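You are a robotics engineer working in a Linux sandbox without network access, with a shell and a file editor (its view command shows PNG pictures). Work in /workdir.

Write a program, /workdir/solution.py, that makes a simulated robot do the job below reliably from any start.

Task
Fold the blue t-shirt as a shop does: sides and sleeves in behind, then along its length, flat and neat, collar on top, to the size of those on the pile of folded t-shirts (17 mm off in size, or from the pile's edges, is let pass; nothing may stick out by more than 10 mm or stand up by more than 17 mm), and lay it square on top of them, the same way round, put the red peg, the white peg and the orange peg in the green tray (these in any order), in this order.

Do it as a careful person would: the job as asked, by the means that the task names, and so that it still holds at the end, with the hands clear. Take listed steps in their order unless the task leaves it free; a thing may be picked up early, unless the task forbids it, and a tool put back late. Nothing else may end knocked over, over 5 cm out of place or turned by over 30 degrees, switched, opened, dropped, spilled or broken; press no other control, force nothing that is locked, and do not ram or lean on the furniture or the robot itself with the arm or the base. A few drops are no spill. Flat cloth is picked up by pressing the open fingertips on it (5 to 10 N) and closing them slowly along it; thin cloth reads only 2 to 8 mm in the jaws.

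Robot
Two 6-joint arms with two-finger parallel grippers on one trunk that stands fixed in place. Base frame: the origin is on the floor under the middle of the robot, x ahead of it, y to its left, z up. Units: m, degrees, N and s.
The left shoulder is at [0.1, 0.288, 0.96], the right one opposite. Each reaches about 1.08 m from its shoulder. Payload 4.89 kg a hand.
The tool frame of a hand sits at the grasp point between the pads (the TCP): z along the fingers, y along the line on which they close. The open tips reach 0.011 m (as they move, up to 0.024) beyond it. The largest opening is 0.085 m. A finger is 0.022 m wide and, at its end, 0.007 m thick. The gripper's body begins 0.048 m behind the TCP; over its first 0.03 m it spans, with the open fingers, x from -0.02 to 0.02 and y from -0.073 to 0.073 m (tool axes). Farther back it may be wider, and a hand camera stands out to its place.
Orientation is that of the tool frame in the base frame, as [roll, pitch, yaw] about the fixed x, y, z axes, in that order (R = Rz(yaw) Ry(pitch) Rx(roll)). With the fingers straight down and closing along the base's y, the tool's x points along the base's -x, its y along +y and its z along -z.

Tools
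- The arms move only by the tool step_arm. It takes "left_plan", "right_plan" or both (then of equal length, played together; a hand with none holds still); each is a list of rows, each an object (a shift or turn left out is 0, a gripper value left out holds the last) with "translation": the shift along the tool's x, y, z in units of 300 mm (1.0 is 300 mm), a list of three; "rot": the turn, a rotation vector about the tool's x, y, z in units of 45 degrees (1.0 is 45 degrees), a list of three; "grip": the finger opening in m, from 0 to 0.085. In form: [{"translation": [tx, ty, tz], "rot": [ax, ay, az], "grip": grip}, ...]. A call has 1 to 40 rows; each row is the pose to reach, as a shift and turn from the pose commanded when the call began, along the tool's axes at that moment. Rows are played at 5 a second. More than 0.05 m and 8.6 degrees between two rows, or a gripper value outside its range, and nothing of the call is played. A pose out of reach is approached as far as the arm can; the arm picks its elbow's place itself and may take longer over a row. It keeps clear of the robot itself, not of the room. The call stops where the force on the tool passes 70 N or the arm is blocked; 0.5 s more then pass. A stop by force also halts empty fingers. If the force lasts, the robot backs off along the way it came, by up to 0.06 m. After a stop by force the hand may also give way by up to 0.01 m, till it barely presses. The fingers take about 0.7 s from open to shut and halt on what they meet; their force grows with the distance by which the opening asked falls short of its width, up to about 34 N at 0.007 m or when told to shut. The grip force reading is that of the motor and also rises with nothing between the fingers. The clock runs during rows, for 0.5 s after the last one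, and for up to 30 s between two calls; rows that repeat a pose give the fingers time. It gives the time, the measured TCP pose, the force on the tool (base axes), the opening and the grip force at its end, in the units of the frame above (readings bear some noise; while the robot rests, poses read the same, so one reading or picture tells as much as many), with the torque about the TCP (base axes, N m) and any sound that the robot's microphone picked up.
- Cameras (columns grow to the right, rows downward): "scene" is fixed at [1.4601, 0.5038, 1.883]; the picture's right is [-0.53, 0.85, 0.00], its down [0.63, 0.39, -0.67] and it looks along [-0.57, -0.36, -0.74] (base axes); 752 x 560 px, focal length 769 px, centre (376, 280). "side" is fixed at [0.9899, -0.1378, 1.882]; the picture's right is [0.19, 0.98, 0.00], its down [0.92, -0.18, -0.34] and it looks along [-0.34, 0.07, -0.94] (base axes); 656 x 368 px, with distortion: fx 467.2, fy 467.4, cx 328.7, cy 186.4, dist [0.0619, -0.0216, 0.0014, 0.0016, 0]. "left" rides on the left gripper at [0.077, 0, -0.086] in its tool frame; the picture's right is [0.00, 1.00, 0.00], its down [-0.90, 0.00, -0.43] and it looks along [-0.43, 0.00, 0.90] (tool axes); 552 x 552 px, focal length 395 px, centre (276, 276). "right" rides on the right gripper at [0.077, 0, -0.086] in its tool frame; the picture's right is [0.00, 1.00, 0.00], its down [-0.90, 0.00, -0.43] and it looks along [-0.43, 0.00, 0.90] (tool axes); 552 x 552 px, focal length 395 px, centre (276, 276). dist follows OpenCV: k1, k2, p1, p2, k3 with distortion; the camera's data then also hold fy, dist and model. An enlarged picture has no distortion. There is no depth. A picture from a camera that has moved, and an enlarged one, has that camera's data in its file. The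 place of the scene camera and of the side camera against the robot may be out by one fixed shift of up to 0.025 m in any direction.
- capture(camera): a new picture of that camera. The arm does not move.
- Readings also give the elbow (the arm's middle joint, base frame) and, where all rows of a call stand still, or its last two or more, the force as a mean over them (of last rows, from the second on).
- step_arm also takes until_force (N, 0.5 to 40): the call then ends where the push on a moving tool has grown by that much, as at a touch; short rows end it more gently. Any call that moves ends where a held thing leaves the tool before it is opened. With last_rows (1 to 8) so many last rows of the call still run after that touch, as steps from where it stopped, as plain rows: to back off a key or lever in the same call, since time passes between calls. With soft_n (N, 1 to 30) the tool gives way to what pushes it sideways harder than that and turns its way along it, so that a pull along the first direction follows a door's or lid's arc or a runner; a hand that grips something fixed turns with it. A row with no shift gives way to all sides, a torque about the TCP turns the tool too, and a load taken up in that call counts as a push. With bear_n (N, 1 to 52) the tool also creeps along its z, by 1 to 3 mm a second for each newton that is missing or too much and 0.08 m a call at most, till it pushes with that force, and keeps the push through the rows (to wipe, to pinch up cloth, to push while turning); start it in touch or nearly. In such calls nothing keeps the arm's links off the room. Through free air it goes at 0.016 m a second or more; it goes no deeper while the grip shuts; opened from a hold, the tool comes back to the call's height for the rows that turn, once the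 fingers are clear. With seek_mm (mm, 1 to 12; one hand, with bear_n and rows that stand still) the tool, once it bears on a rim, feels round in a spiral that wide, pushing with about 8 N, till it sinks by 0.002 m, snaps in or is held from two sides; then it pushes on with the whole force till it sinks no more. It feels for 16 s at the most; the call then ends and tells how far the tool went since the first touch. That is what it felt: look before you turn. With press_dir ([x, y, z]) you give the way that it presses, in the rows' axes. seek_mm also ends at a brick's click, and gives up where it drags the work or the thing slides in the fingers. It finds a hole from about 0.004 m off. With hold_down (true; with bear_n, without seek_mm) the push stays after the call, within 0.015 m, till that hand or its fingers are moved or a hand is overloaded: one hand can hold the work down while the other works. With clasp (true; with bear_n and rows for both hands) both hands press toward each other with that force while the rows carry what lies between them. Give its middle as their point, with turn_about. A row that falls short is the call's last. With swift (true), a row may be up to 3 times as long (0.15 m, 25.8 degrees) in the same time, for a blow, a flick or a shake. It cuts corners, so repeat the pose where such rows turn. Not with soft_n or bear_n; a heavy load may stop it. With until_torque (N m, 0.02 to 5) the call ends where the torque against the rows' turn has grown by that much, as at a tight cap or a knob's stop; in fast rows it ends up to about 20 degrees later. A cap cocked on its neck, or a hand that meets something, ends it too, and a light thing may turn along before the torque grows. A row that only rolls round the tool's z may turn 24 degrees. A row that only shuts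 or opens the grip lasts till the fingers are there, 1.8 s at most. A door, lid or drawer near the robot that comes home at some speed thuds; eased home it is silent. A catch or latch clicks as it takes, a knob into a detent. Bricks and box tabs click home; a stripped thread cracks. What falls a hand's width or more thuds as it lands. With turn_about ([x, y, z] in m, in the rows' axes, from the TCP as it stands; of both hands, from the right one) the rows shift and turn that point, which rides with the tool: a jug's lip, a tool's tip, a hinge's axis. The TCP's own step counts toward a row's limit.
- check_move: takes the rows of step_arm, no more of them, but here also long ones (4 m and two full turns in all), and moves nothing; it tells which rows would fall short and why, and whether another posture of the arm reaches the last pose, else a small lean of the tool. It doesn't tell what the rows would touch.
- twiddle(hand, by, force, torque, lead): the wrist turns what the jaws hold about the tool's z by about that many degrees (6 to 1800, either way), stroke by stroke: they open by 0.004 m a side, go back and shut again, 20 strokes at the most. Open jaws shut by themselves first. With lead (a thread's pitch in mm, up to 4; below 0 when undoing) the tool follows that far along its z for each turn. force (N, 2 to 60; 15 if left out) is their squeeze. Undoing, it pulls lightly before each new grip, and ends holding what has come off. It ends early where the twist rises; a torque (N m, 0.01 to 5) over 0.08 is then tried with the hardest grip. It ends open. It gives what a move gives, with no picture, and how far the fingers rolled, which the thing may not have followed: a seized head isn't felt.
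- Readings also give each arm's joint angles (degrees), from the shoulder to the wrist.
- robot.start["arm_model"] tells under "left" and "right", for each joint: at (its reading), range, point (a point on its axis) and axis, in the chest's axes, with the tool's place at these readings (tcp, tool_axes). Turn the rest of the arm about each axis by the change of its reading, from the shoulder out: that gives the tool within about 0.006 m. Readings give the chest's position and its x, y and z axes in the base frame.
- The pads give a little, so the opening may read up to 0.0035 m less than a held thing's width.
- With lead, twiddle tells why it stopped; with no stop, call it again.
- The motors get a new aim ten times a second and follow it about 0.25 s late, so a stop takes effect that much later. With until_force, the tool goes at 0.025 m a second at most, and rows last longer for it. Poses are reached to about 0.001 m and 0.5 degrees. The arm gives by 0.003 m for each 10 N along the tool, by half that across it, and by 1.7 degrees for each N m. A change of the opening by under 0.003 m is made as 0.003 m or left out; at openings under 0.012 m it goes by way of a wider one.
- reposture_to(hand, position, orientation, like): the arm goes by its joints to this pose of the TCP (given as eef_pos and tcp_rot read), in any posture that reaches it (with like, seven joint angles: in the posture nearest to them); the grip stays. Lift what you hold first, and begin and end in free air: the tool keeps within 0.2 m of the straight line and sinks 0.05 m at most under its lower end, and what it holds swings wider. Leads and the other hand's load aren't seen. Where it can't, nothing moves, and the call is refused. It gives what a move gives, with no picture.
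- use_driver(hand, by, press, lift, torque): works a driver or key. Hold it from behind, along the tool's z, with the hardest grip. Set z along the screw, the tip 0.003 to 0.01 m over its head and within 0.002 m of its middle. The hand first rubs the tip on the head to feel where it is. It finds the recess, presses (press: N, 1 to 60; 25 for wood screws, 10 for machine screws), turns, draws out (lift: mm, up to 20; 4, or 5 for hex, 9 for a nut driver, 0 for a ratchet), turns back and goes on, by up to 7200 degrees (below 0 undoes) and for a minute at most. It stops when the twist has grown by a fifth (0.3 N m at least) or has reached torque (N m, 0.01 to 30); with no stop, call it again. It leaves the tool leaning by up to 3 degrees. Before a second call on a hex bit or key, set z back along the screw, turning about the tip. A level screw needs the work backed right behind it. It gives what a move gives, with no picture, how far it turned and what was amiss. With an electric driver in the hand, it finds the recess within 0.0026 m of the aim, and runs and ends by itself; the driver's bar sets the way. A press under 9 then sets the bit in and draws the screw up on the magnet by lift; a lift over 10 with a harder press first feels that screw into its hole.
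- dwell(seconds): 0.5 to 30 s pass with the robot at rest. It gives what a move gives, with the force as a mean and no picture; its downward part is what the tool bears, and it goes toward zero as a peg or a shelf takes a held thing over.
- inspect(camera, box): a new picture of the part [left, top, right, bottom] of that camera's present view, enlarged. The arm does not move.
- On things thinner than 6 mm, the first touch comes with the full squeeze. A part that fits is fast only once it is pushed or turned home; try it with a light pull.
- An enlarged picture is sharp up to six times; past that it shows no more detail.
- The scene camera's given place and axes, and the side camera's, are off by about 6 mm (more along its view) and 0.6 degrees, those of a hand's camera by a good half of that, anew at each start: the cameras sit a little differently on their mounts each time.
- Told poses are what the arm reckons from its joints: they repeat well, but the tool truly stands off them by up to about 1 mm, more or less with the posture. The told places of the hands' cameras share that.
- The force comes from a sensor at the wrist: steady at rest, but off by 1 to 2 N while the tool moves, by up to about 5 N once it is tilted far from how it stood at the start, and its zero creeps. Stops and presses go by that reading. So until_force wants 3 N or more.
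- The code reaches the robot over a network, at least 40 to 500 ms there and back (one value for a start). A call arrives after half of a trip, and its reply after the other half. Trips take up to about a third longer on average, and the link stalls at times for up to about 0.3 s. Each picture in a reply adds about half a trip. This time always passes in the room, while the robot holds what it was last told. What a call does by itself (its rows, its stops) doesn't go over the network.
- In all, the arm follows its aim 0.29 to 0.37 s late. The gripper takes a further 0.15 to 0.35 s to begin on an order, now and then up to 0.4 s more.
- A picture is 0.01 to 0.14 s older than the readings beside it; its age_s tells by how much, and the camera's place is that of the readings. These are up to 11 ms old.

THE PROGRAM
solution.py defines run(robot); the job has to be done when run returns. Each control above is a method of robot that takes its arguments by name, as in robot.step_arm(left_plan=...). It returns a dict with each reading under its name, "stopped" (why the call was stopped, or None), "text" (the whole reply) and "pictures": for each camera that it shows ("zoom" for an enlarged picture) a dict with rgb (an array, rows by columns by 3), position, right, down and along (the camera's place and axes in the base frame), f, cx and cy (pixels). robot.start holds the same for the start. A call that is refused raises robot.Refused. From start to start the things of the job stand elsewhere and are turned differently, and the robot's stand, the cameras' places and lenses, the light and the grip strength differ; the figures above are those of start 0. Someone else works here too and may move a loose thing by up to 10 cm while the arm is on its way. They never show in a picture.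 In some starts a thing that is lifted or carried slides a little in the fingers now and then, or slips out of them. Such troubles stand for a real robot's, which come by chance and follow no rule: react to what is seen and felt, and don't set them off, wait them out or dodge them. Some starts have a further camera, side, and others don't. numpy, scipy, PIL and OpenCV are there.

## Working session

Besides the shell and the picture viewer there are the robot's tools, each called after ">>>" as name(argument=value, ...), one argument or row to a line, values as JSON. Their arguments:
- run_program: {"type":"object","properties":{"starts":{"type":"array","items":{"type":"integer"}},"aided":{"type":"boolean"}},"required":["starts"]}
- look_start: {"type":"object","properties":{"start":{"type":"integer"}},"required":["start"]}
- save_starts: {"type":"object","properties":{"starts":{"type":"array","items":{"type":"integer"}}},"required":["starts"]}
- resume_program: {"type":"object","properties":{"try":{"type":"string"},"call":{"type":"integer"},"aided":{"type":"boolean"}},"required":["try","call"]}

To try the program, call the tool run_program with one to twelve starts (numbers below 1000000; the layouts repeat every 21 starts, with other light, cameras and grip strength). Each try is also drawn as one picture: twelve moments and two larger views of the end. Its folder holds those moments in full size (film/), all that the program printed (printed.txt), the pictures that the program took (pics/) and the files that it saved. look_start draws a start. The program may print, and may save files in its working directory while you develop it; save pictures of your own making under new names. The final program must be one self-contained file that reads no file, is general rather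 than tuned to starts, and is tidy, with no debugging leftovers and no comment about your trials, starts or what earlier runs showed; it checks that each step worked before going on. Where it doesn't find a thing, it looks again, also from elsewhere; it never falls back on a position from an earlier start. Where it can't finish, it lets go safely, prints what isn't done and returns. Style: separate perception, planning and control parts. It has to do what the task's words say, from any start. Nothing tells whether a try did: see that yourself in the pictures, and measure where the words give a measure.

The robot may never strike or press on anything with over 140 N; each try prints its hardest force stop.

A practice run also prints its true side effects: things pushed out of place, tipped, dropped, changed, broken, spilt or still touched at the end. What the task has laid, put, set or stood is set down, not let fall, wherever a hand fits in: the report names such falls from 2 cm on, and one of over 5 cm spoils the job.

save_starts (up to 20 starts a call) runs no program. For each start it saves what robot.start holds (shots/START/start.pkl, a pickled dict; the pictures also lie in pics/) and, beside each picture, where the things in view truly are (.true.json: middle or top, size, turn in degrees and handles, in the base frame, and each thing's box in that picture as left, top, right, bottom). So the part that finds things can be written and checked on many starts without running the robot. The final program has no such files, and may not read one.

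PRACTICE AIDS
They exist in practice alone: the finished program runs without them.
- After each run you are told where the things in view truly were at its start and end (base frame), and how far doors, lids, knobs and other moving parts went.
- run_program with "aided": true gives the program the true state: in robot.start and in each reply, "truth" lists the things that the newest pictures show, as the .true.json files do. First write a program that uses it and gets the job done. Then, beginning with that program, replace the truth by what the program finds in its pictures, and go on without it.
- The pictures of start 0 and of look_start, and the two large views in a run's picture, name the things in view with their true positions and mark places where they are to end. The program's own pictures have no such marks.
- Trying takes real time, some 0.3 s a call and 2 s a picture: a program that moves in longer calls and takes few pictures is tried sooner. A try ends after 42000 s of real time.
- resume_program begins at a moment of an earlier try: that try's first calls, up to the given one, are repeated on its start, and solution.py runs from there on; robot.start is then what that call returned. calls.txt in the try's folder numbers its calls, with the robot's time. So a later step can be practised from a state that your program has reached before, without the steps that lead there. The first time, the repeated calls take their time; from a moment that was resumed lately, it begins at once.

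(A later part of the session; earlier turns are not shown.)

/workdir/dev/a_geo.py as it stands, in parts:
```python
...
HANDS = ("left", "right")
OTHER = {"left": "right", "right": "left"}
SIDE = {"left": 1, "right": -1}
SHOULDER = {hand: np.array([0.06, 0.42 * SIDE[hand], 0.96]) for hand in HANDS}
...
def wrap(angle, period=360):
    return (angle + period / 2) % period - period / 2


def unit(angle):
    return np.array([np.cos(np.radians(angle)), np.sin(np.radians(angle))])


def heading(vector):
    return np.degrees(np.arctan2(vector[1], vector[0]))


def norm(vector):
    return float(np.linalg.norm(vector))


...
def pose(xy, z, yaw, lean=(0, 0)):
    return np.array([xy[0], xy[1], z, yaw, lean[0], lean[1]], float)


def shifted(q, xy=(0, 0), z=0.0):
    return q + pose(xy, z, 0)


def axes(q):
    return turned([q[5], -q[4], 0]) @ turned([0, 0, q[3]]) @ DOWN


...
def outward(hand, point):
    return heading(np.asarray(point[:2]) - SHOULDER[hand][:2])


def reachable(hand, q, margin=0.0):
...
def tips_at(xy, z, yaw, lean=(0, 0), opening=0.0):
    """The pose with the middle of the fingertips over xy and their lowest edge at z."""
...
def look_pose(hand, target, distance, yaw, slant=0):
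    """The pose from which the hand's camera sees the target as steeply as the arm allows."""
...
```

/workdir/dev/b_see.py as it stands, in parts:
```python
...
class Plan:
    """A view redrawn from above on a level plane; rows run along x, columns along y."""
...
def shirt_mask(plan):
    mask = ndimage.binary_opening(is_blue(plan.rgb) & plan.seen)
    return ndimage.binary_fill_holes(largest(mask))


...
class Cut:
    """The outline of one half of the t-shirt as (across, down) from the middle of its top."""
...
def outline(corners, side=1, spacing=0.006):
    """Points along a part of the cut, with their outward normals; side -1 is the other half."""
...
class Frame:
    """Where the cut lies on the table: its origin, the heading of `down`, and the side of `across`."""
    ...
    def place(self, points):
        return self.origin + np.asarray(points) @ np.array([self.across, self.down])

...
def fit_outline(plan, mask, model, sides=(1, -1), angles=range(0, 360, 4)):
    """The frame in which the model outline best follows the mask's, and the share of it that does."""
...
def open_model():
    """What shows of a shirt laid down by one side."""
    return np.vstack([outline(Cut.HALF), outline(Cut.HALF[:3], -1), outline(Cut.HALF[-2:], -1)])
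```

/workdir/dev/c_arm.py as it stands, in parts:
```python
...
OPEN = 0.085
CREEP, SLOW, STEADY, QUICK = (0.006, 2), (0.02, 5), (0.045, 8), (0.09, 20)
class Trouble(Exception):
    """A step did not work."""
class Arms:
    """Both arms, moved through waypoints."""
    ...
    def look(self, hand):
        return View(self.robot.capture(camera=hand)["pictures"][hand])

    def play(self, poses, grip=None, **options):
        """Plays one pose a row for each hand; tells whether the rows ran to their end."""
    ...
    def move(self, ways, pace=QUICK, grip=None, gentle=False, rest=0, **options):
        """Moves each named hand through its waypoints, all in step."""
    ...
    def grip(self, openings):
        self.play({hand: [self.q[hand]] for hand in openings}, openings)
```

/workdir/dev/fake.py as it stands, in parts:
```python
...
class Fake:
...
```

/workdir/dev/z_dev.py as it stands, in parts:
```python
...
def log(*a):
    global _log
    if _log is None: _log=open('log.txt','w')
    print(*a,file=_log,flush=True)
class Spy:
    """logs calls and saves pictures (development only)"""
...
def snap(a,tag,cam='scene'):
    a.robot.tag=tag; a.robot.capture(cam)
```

View /workdir/tmp/a.png

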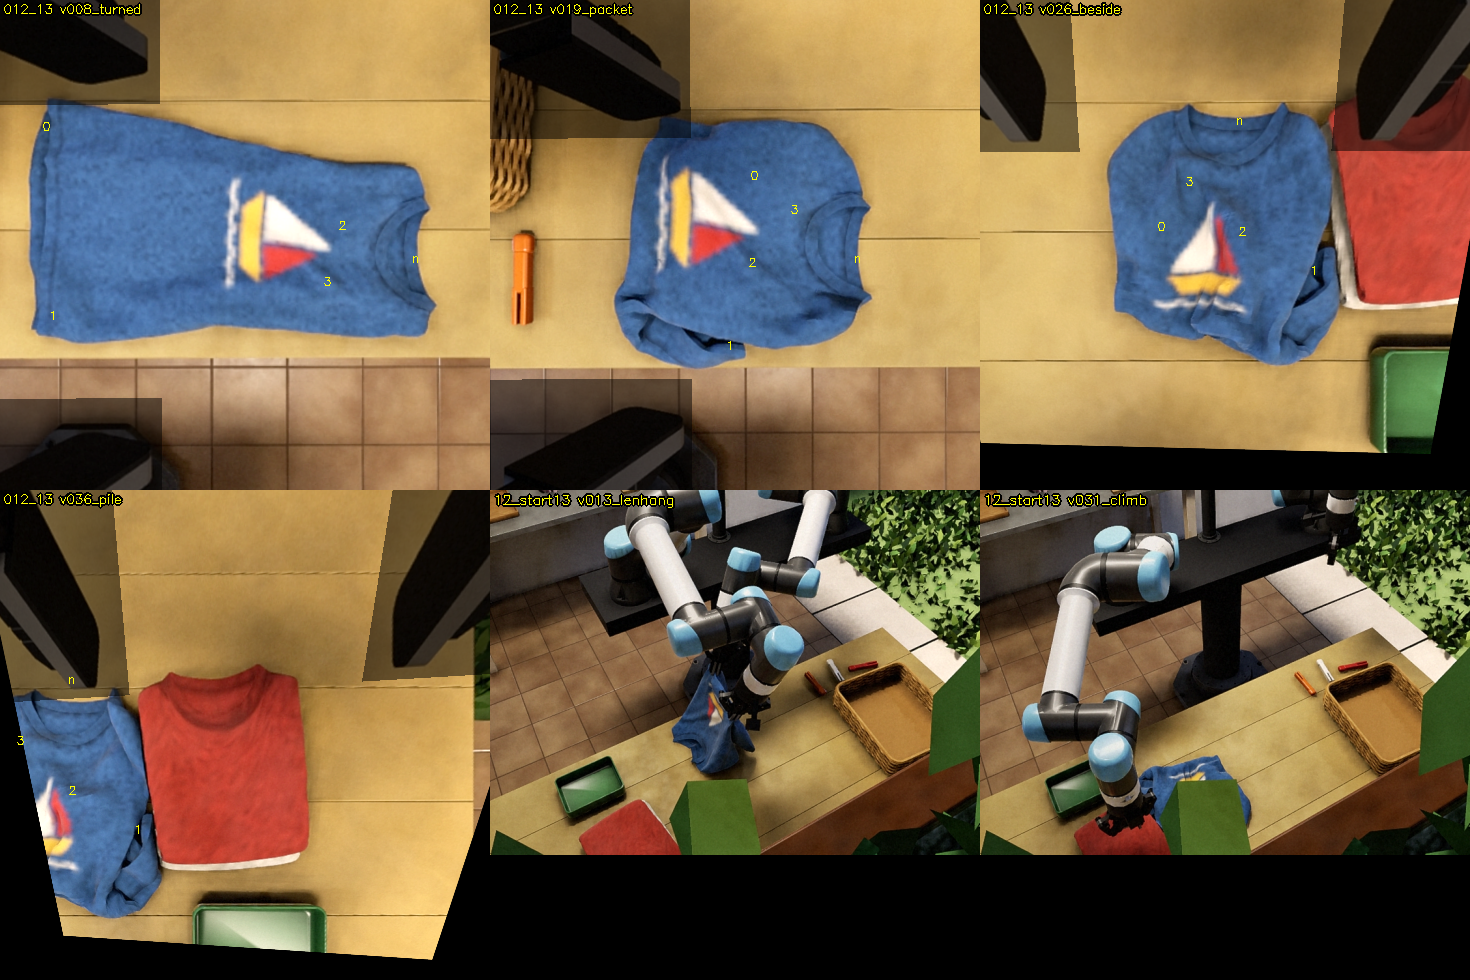

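```bash
cd /workdir
cd dev; cat > lib10.py <<'EOF'

TABLE=0.74
INWARD={'left':90,'right':-90}
def pinch_pose(hand,xy,close,yaw_near,z=TABLE,opening=0.04,least=0):
    """least: signed minimum lean along unit(yaw)"""
    for off in sorted(range(-45,46,5),key=abs):
        yaw=yaw_near+wrap(close+off-90-yaw_near,180)
        sign=np.sign(least) or np.sign(unit(yaw)@unit(outward(hand,xy)))
        for tilt in range(abs(least),(26 if sign>0 else 36)+1,2):
            q=tips_at(xy,z,yaw,sign*tilt*unit(yaw),opening)
            if reachable(hand,q,0.004) and reachable(hand,shifted(q,z=0.03),0.001):
                if off: log('  pinch off',hand,off)
                return q
    raise Trouble(f'out of reach {hand} {xy}')
def descend(a,qs,opening):
    a.move({h:[np.r_[q[:2],max(TABLE+0.13,(q[2]+a.q[h][2])/2),q[3:]],np.r_[q[:2],max(TABLE+0.085,q[2]+0.05),q[3:]]] for h,q in qs.items()},grip={h:opening for h in qs})
    if not a.move({h:shifted(q,z=0.004) for h,q in qs.items()},SLOW,until_force=14): log('!! early touch')
def pinch(a,qs,press=0.001,opening=0.04):
    descend(a,qs,opening)
    a.play({h:[shifted(q,z=-press)] for h,q in qs.items()})
    a.grip({h:0 for h in qs})
def rest_pose(h,yc): return pose([0.5,yc+SIDE[h]*0.36],1.0,INWARD[h]*0.5)
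def pair(x,yc,z,half,lean=(0,0)):
    return {h:pose([x,yc+SIDE[h]*half],z,INWARD[h],lean) for h in HANDS}
def through(*ps): return {h:[p[h] for p in ps] for h in HANDS}
def span(a): return norm(a.q['left'][:3]-a.q['right'][:3])
def stretch(a,most):
    d=a.q['left'][:2]-a.q['right'][:2]; d/=norm(d)
    a.move({h:shifted(a.q[h],d*SIDE[h]*most/2) for h in HANDS},(0.005,2),until_force=3); log('span',span(a)); return span(a)
def max_x(h,y,reach=1.06): return 0.06+np.sqrt(reach**2-(y-SHOULDER[h][1])**2)
def line(x,yc,z,half,lean):
    xs={h:min(x,max_x(h,yc+SIDE[h]*half)) for h in HANDS}; dy=np.sqrt(half**2-((xs['left']-xs['right'])/2)**2)
    return {h:pose([xs[h],yc+SIDE[h]*dy],z,INWARD[h],lean) for h in HANDS}
def lay_near(a,yc,half,drop,end):
    a.move(through(line(end+drop+0.02,yc,TABLE+drop+0.03,half,(30,0))),gentle=True,rest=2)
    a.move(through(*[line(end+z+0.015,yc,TABLE+z,half,(30,0)) for z in np.linspace(drop,0.04,6)],line(end,yc,TABLE+0.016,half,(38,0))),(0.06,15),gentle=True)
def let_go(a,hands=HANDS,opening=0.028):
    a.play({h:[shifted(a.q[h],z=0.004)]*3 for h in hands},{h:opening for h in hands})
    a.move({h:shifted(a.q[h],-0.04*axes(a.q[h])[:2,2],0.03) for h in hands},STEADY)
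def survey(a,xy,yc,tag,z=TABLE+0.005,dist=0.52):
    h='left' if xy[1]>0 else 'right'; g=OTHER[h]
    a.move({h:[shifted(a.q[h],z=0.12),look_pose(h,[xy[0],xy[1]+SIDE[h]*0.09*dist/0.52,TABLE],dist,INWARD[h])],g:[shifted(a.q[g],z=0.12),rest_pose(g,yc)]},grip={h:OPEN,g:OPEN})
    a.robot.tag=tag; plan=Plan(a.look(h),xy,z); return plan,shirt_mask(plan)
def ends(points):
    return dict(zip(HANDS,sorted(points,key=lambda p:-p[1])))
def local_corner(plan,mask,fr,near,direction):
    """extreme of the cloth near a point of the cut"""
    L=fr.local(plan.xy[mask]); L=L[np.linalg.norm(L-near,axis=1)<0.05]; r=L@direction
    return L[r>r.max()-0.003].mean(0)
def rect_model(L,w=0.0945):
    hh=[Cut.NECK,Cut.COLLAR,np.array([w,0.022]),np.array([w,L]),np.array([0,L])]
    return np.vstack([outline(hh),outline(hh,-1)])
def edge_at(plan,mask,fr,axis,sign,at,width=0.012):
    L=fr.local(plan.xy[mask]); L=L[abs(L[:,1-axis]-at)<width]
    return sign*np.percentile(sign*L[:,axis],99)
def first_side(a,edge,yc,fr,plan,mask):
    s=np.sign(fr.across[0]); hem=edge_at(plan,mask,fr,1,1,s*0.09); side=s*edge_at(plan,mask,fr,0,s,hem-0.025)
    log('hem',hem,'side',side)
    pts=ends([fr.place([s*0.096,0.04]),fr.place([s*(side-0.058),hem-0.016])]); half=norm(pts['left']-pts['right'])/2
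    pinch(a,{h:pinch_pose(h,pts[h],fr.angle+90,INWARD[h]) for h in HANDS})
    a.move({h:[shifted(a.q[h],[-0.05,0],0.15),pair(edge+0.22,yc,TABLE+0.39,half-0.008,(30,0))[h]] for h in HANDS},gentle=True)
    half=stretch(a,0.06)/2-0.004; snap(a,'hang1')
    lay_near(a,yc,half,0.33,edge+0.045); let_go(a)
def second_side(a,edge,yc):
    plan,mask=survey(a,[edge+0.18,yc],yc,'one')
    model=np.vstack([outline(Cut.HALF),outline(Cut.HALF[:2]+[np.array([0.09,0.02])],-1),outline([np.array([0.09,Cut.HEM[1]]),Cut.HEM_MIDDLE],-1)])
    fr,score=fit_outline(plan,mask,model); log('one fit',fr.origin,fr.angle,fr.side,score)
    hem=edge_at(plan,mask,fr,1,1,0.12); near=[edge_at(plan,mask,fr,0,-1,v) for v in (0.06,0.15,0.25,hem-0.03)]; log('near edge',near,'hem',hem)
    k=np.polyfit([0.06,0.15,0.25,hem-0.03],near,1); fold=lambda v:np.polyval(k,v)+0.189
    corner=np.array([edge_at(plan,mask,fr,0,1,hem-0.025),hem]); cuff=(Cut.CUFF_TOP+Cut.CUFF_LOW)/2; axis=np.array([0.825,0.565])
    L=fr.local(plan.xy[mask])-cuff; L=L[abs(L@[axis[1],-axis[0]])<0.015]; cuff=cuff+axis*np.percentile(L@axis,99.5); log('corner',corner,'cuff',cuff)
    local={'cuff':cuff-0.014*axis,'hem':corner-[0.012,0.022]}; hand={n:h for n in local for h,p in ends([fr.place(p) for p in local.values()]).items() if norm(p-fr.place(local[n]))<1e-9}
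    close={'cuff':heading(fr.place(axis)-fr.origin),'hem':fr.angle+90}
    qs={hand[n]:pinch_pose(hand[n],fr.place(p),close[n],INWARD[hand[n]],opening=0.035) for n,p in local.items()}
    pinch(a,qs,opening=0.035); ways={}
    for n,p in local.items():
        h=hand[n]; d=p[0]-fold(p[1]); way=[]; log(n,'d',d)
        twist=-2*wrap(close[n]-fr.angle-90,180)
        for t in (20,50,90,130,155,180):
            s=t/180; u=fold(p[1])+d*np.cos(np.radians(t))+0.012*s
            way.append(pose(fr.place([u,p[1]]),TABLE+0.006+0.016*s+0.85*d*np.sin(np.radians(t)),qs[h][3]+s*twist,qs[h][4:]*(1-s)+40*s*fr.across))
        ways[h]=way
    a.move(ways,STEADY,gentle=True); let_go(a)
def strip_frame(a,edge,yc,tag,L=0.42,xy=None,dist=0.5,angles=range(0,360,4)):
    plan,mask=survey(a,xy or [edge+0.14,yc],yc,tag,TABLE+0.012,dist)
    fr,score=fit_outline(plan,mask,rect_model(L),(1,),angles); log(tag,'fit',fr.origin,fr.angle,score)
    hem=edge_at(plan,mask,fr,1,1,0,0.07)
    log('  length',hem,'edges',np.array([[edge_at(plan,mask,fr,0,s,v) for v in np.linspace(0.05,hem-0.025,5)] for s in (1,-1)]).tolist())
    return plan,mask,fr
def near_far(a,yc,fr,pts,z,opening):
    outer='left' if yc<0 else 'right'; pts=dict(zip((outer,OTHER[outer]),sorted(pts,key=lambda p:p[0])))
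    return {h:pinch_pose(h,pts[h],fr.angle,0,z,opening,14 if h==outer else -14) for h in HANDS}
def hem_over(a,edge,yc):
    plan,mask,fr=strip_frame(a,edge,yc,'strip'); pts=[]
    for s in (1,-1):
        hem=edge_at(plan,mask,fr,1,1,s*0.07); side=edge_at(plan,mask,fr,0,s,hem-0.025); pts.append([side-s*0.024,hem-0.014])
    qs=near_far(a,yc,fr,[fr.place(p) for p in pts],TABLE+0.001,0.04); pinch(a,qs)
    half=(pts[0][0]-pts[1][0])/2; u={h:np.sign(fr.local(qs[h][:2])[0])*half for h in HANDS}; hem=pts[0][1]/2+pts[1][1]/2
    def at(v,z,l): return {h:pose(fr.place([u[h],v]),TABLE+z,qs[h][3],qs[h][4:]+l*fr.down) for h in HANDS}
    top=hem-0.36+0.16   # where the collar will lie
    slide=0.17
    v0=slide+0.229
    a.move(through(at(hem+0.01,0.04,-10),at(v0+0.005,hem-0.229-0.005,0)),STEADY,gentle=True); snap(a,'hemhang')
    a.move(through(at(v0-0.09,0.125,15),at(slide+0.075,0.05,30),at(slide+0.055,0.03,35)),STEADY,gentle=True); let_go(a)
    return fr.place([0,slide+0.115]),fr.angle
def turn_over(a,edge,yc,c,angle):
    plan,mask,fr=strip_frame(a,edge,yc,'back',0.229,list(c),0.4,range(int(angle)-20,int(angle)+21,2))
    pts=[[edge_at(plan,mask,fr,0,s,0.05)-s*0.022,0.036] for s in (1,-1)]
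    qs=near_far(a,yc,fr,[fr.place(p) for p in pts],TABLE+0.004,0.05); pinch(a,qs,opening=0.05)
    u={h:fr.local(qs[h][:2])[0] for h in HANDS}
    def at(v,z,l): return {h:pose(fr.place([u[h],v]),TABLE+z,qs[h][3],qs[h][4:]+l*fr.down) for h in HANDS}
    a.move(through(at(0.04,0.04,5),at(0.08,0.16,0),at(0.02,0.225,-10),at(-0.04,0.225,-15)),STEADY,gentle=True,rest=2); snap(a,'turnhang')
    a.move(through(at(-0.04,0.18,-15),at(0.1,0.05,-30),at(0.15,0.026,-35)),STEADY,gentle=True); let_go(a,opening=0.035)
    return fr.place([0,0.07]),fr.angle+180
def press_slide(a,h,fr,to,L,yaw,force=5,z=0.018):
    mid=np.array([0,L/2]); turn=wrap(to.angle-fr.angle); way=[]
    for s in np.linspace(0,1,7):
        way.append(pinch_pose(h,fr.place(mid)*(1-s)+to.place(mid)*s,yaw+90+s*turn,yaw+s*turn,TABLE+z,0.08))
    descend(a,{h:way[0]},0.08)
    a.move({h:shifted(way[0],z=-z)},SLOW,until_force=3)
    a.move({h:[shifted(q,z=a.q[h][2]-way[0][2]) for q in way[1:]]},(0.02,6),gentle=False,bear_n=force)
    a.move({h:shifted(a.q[h],z=0.05)},STEADY)
def look_at(a,xy,tag,L,z=TABLE+0.012,h='right',dist=0.45,yaw=0,angles=range(0,360,4)):
    a.move({h:[shifted(a.q[h],z=0.08),look_pose(h,[*xy,z],dist,yaw)]},grip={h:OPEN})
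    a.robot.tag=tag; plan=Plan(a.look(h),xy,z); mask=shirt_mask(plan)
    fr,score=fit_outline(plan,mask,rect_model(L),(1,),angles); log(tag,'fit',fr.origin,fr.angle,score); return plan,mask,fr
def onto_pile(a,edge,yc,c,angle,pile):
    plan,mask,fr=strip_frame(a,edge,yc,'packet',0.229,list(c),0.4,range(int(angle)-20,int(angle)+21,2))
    to=Frame(pile.place([-0.26,0]),pile.angle,1); turn=wrap(to.angle-fr.angle); h='right'
    a.move({'left':rest_pose('left',yc+0.1)})
    press_slide(a,h,fr,to,0.229,wrap(to.angle-90,180)*0+wrap(to.angle-180)+np.sign(turn)*90-turn)
    plan,mask,fr=look_at(a,to.place([0,0.11]),'beside',0.229,TABLE+0.02,dist=0.4,angles=range(150,220,3))
    u=edge_at(plan,mask,fr,0,1,0.115)-0.014; p=fr.place([u,0.115]); q=pinch_pose(h,p,fr.angle+90,0,TABLE+0.003,0.05); pinch(a,{h:q},opening=0.05)
    d=pile.place([u,0.115])-p; e=pinch_pose(h,p+d,pile.angle+90,0,0.782+0.02,0.0)
    a.move({h:[shifted(q,0.05*d,0.085),shifted(q,0.4*d,0.085)]},SLOW); snap(a,'climb')
    a.move({h:[shifted(e,-0.4*d,0.012),e]},SLOW)
    a.grip({h:0.04}); a.move({h:shifted(e,z=0.04)},STEADY)
    look_at(a,pile.place([0,0.11]),'pile',0.229,0.8,dist=0.36,angles=range(130,230,3))
EOF
cat > e10.py <<'EOF'
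def run(robot):
    a=Arms(Spy(robot)); tx,ty=0.68,-0.79; edge=tx-0.1; yc=ty+0.415
    pile=Frame((0,0),187,1); pile.origin=np.array([0.896,-0.762])-pile.place([0,0.1145])
    plan,mask=survey(a,[edge+0.2,yc],yc,'side')
    fr,score=fit_outline(plan,mask,open_model()); log('open fit',fr.origin,fr.angle,fr.side,score)
    try:
        first_side(a,edge,yc,fr,plan,mask); second_side(a,edge,yc)
        c,angle=hem_over(a,edge,yc); c,angle=turn_over(a,edge,yc,c,angle); onto_pile(a,edge,yc,c,angle,pile)
    except Trouble as e: print(e)
EOF
cat > fake8.py <<'EOF'
exec(open('/workdir/dev/fake.py').read())
f=Fake(13)
frames=iter([(Frame([0.738,-0.614],92,-1),'o'),(Frame([0.715,-0.59],90,-1),'1'),(Frame([0.715,-0.59],90,1),0.42),(Frame([0.715,-0.42],90,1),0.229),(Frame([0.715,-0.24],270,1),0.229),(Frame([0.98,-0.5],187,1),0.229),(Frame([1.0,-0.75],187,1),0.229)])
cur=[None]
def sm(plan):
    fr,k=next(frames); cur[0]=fr; L=fr.local(plan.xy); u,v=L[...,0],L[...,1]
    if k in('o','1'):
        P=np.array(Cut.HALF+[p*[-1,1] for p in Cut.HALF[::-1]]); m=np.zeros(u.shape,'u1'); cv2.fillPoly(m,[np.round((fr.place(P)-plan.corner)/plan.step)[:,::-1].astype('i4')],1)
        return (m>0)&(u>-0.095)
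    return (abs(u)<0.095)&(v>0)&(v<k)
G['fit_outline']=lambda *a:(cur[0],1)
G['shirt_mask']=sm
run(f); print(f.n,f.state['clock']); G['_log'].flush()
EOF
cat a_geo.py b_see.py c_arm.py z_dev.py lib10.py e10.py > ../solution.py; python3 fake8.py; cut -c1-200 ../tmp/log.txt | sed 's/F\[[^]]*\]//g' | grep -v "PIC\|length\|early"
```

```text
54 96.79999999999995
#1 t2+2.3 7r R0 | l [ 0.5   -0.015  1.   ] [45  0  0]  w0.085 | r [ 0.78  -0.489  1.131] [-90   0  25]  w0.085  
open fit [ 0.738 -0.614] 92 -1 1
hem 0.4165028128528324 side 0.1534173310568711
#3 t4+2.1 6r R0 | l [ 0.819 -0.209  0.825] [ 92   1 -26]  w0.04 | r [ 0.833 -0.571  0.825] [-88   0   0]  w0.04  
#4 t6+1.3 4r R0 | l [ 0.819 -0.209  0.788] [ 92   1 -26]  w0.04 | r [ 0.833 -0.571  0.786] [-88   0   0]  w0.04 force 
#5 t7+1.1 1r R0 | l [ 0.819 -0.209  0.746] [ 92   1 -26]  w0.04 | r [ 0.833 -0.571  0.741] [-88   0   0]  w0.04  
#6 t8+1.1 1r R0 | l [ 0.819 -0.209  0.746] [ 92   1 -26]  w0.003 | r [ 0.833 -0.571  0.741] [-88   0   0]  w0.003  
#7 t10+2.5 8r R0 | l [ 0.8   -0.203  1.13 ] [90 34 -8]  w0.003 | r [ 0.8   -0.547  1.13 ] [-90  30   0]  w0.003  
#8 t12+1.5 7r R0 | l [ 0.8  -0.19  1.13] [90 34 -8]  w0.003 | r [ 0.8  -0.56  1.13] [-90  30   0]  w0.003 force 
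span 0.37021756944121864
#10 t14+2.1 6r R0 | l [ 0.924 -0.196  1.1  ] [ 90  47 -26]  w0.003 | r [ 0.975 -0.554  1.1  ] [-90  30   0]  w0.003  
#11 t18+3.9 15r R0 | l [ 0.625 -0.194  0.756] [90 38  0]  w0.003 | r [ 0.625 -0.556  0.756] [-90  38   0]  w0.003  
#12 t19+1.5 3r R0 | l [ 0.625 -0.194  0.76 ] [90 38  0]  w0.028 | r [ 0.625 -0.556  0.76 ] [-90  38   0]  w0.028  
#13 t20+1.1 1r R0 | l [ 0.6   -0.194  0.79 ] [90 38  0]  w0.028 | r [ 0.6   -0.556  0.79 ] [-90  38   0]  w0.028  
#14 t22+1.9 5r R0 | l [ 0.5   -0.015  1.   ] [45  0  0]  w0.085 | r [ 0.76  -0.489  1.131] [-90   0  25]  w0.085  
one fit [ 0.715 -0.59 ] 90 -1 1
near edge [np.float64(-0.09299999999999999), np.float64(-0.09299999999999999), np.float64(-0.091), np.float64(-0.09100000000000001)] hem 0.41889999999999955
corner [0.153 0.419] cuff [0.217 0.155]
  pinch off left 5
#16 t24+2.1 6r R0 | l [ 0.856 -0.192  0.825] [ 95   3 -34]  w0.035 | r [ 0.92  -0.443  0.825] [-56   0   0]  w0.035  
#17 t26+1.3 4r R0 | l [ 0.856 -0.192  0.789] [ 95   3 -34]  w0.035 | r [ 0.92  -0.443  0.786] [-56   0   0]  w0.035 force 
#18 t27+1.1 1r R0 | l [ 0.856 -0.192  0.747] [ 95   3 -34]  w0.035 | r [ 0.92  -0.443  0.742] [-56   0   0]  w0.035  
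#19 t28+1.1 1r R0 | l [ 0.856 -0.192  0.747] [ 95   3 -34]  w0.003 | r [ 0.92  -0.443  0.742] [-56   0   0]  w0.003  
cuff d 0.10880543442895907
hem d 0.04267292340259224
#20 t32+4.3 17r R0 | l [ 0.783 -0.193  0.762] [95 40  0]  w0.003 | r [ 0.715 -0.443  0.762] [-124   40    0]  w0.003  
#21 t34+1.5 3r R0 | l [ 0.783 -0.193  0.766] [95 40  0]  w0.028 | r [ 0.715 -0.443  0.766] [-124   40    0]  w0.028  
#22 t35+1.1 1r R0 | l [ 0.757 -0.193  0.796] [95 40  0]  w0.028 | r [ 0.689 -0.443  0.796] [-124   40    0]  w0.028  
#23 t37+1.9 5r R0 | l [ 0.5   -0.015  1.   ] [45  0  0]  w0.085 | r [ 0.72  -0.485  1.111] [-90   0  25]  w0.085  
strip fit [ 0.715 -0.59 ] 90 1
#25 t39+2.1 6r R0 | l [ 0.644 -0.189  0.825] [ 0 14  0]  w0.04 | r [ 0.784 -0.189  0.825] [  0 -14   0]  w0.04  
#26 t40+1.3 4r R0 | l [ 0.644 -0.189  0.787] [ 0 14  0]  w0.04 | r [ 0.784 -0.189  0.787] [  0 -14   0]  w0.04 force 
#27 t41+1.1 1r R0 | l [ 0.644 -0.189  0.745] [ 0 14  0]  w0.04 | r [ 0.784 -0.189  0.745] [  0 -14   0]  w0.04  
#28 t42+1.1 1r R0 | l [ 0.644 -0.189  0.745] [ 0 14  0]  w0.003 | r [ 0.784 -0.189  0.745] [  0 -14   0]  w0.003  
#29 t45+2.3 7r R0 | l [ 0.646 -0.186  0.907] [ 0 14  0]  w0.003 | r [ 0.784 -0.186  0.907] [  0 -14   0]  w0.003  
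#31 t48+2.9 10r R0 | l [ 0.646 -0.365  0.77 ] [ 0 25  0]  w0.003 | r [ 0.784 -0.365  0.77 ] [  0 -14  35]  w0.003  
#32 t49+1.5 3r R0 | l [ 0.646 -0.365  0.774] [ 0 25  0]  w0.028 | r [ 0.784 -0.365  0.774] [  0 -14  35]  w0.028  
#33 t50+1.1 1r R0 | l [ 0.629 -0.365  0.804] [ 0 25  0]  w0.028 | r [ 0.793 -0.388  0.804] [  0 -14  35]  w0.028  
#34 t52+2.1 6r R0 | l [ 0.5   -0.015  1.   ] [45  0  0]  w0.085 | r [ 0.715 -0.398  1.011] [-90   0  26]  w0.085  
back fit [ 0.715 -0.42 ] 90 1
  pinch off left -15
#36 t54+2.1 6r R0 | l [ 0.644 -0.384  0.825] [-15  25  -7]  w0.05 | r [ 0.786 -0.384  0.825] [  0 -14   0]  w0.05  
#37 t56+1.3 4r R0 | l [ 0.644 -0.384  0.789] [-15  25  -7]  w0.05 | r [ 0.786 -0.384  0.788] [  0 -14   0]  w0.05 force 
#38 t57+1.1 1r R0 | l [ 0.644 -0.384  0.748] [-15  25  -7]  w0.05 | r [ 0.786 -0.384  0.746] [  0 -14   0]  w0.05  
#39 t58+1.1 1r R0 | l [ 0.644 -0.384  0.748] [-15  25  -7]  w0.003 | r [ 0.786 -0.384  0.746] [  0 -14   0]  w0.003  
#40 t62+3.9 15r R0 | l [ 0.644 -0.46   0.965] [-15  28 -30]  w0.003 | r [ 0.786 -0.46   0.965] [  0 -14 -15]  w0.003  
#42 t65+3.3 12r R0 | l [ 0.644 -0.27   0.766] [-15  25 -42]  w0.003 | r [ 0.786 -0.27   0.766] [  0 -14 -35]  w0.003  
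#43 t67+1.5 3r R0 | l [ 0.644 -0.27   0.77 ] [-15  25 -42]  w0.035 | r [ 0.786 -0.27   0.77 ] [  0 -14 -35]  w0.035  
#44 t68+1.1 1r R0 | l [ 0.628 -0.244  0.8  ] [-15  25 -42]  w0.035 | r [ 0.795 -0.247  0.8  ] [  0 -14 -35]  w0.035  
#45 t70+2.3 7r R0 | l [ 0.5   -0.015  1.   ] [45  0  0]  w0.085 | r [ 0.715 -0.443  1.011] [-90   0  25]  w0.085  
packet fit [ 0.715 -0.24 ] 270 1
#47 t71+1.3 2r R0 | l [0.5   0.085 1.   ] [45  0  0]  w0.085  
#48 t73+2.1 6r R0 | r [ 0.715 -0.355  0.825] [0 0 0]  w0.08  
#49 t75+1.3 4r R0 | r [ 0.715 -0.355  0.79 ] [0 0 0]  w0.08 force 
#50 t76+1.1 3r R0 | r [ 0.715 -0.355  0.771] [0 0 0]  w0.08 force 
#51 t79+3.7 14r R0 | r [ 0.864 -0.504  0.771] [-83   0   0]  w0.08  
#52 t81+1.3 2r R0 | r [ 0.864 -0.504  0.821] [-83   0   0]  w0.08  
#53 t83+2.1 6r R0 | r [ 0.827 -0.497  1.029] [  0 -12  -1]  w0.085  
beside fit [ 0.98 -0.5 ] 187 1
#55 t84+1.5 3r R0 | r [ 0.875 -0.592  0.825] [7 0 0]  w0.05  
#56 t86+1.3 4r R1 | r [ 0.875 -0.592  0.786] [7 0 0]  w0.05 force 
#57 t87+1.1 1r R1 | r [ 0.875 -0.592  0.743] [7 0 0]  w0.05  
#58 t88+1.1 1r R1 | r [ 0.875 -0.592  0.743] [7 0 0]  w0.003  
#59 t91+2.7 9r R1 | r [ 0.887 -0.692  0.829] [7 0 0]  w0.003  
#61 t93+2.5 8r R1 | r [ 0.904 -0.841  0.808] [ 7 10  1]  w0.003  
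#62 t94+1.1 1r R1 | r [ 0.904 -0.841  0.808] [ 7 10  1]  w0.04  
#63 t95+1.1 1r R1 | r [ 0.904 -0.841  0.848] [ 7 10  1]  w0.04  
#64 t97+1.5 3r R1 | r [ 0.835 -0.725  1.02 ] [-2 -3 -9]  w0.085  
pile fit [ 1.   -0.75] 187 1
```

```bash
cd /workdir; ls; ls dev; wc -l dev/*.py
```

```text
dev
pics
runs
shots
solution.py
start0
tmp
a_geo.py
b_see.py
c_arm.py
e10.py
e7.py
e8.py
e9.py
fake.py
fake7.py
fake8.py
lay.py
lib10.py
lib7.py
mont.py
old
ortho.py
pl.py
t_fit.py
z_dev.py
  135 dev/a_geo.py
  162 dev/b_see.py
   85 dev/c_arm.py
    9 dev/e10.py
  145 dev/e7.py
   55 dev/e8.py
   52 dev/e9.py
   29 dev/fake.py
   15 dev/fake7.py
   13 dev/fake8.py
    4 dev/lay.py
  138 dev/lib10.py
  139 dev/lib7.py
   15 dev/mont.py
   29 dev/ortho.py
   16 dev/pl.py
   26 dev/t_fit.py
   36 dev/z_dev.py
 1103 total
```

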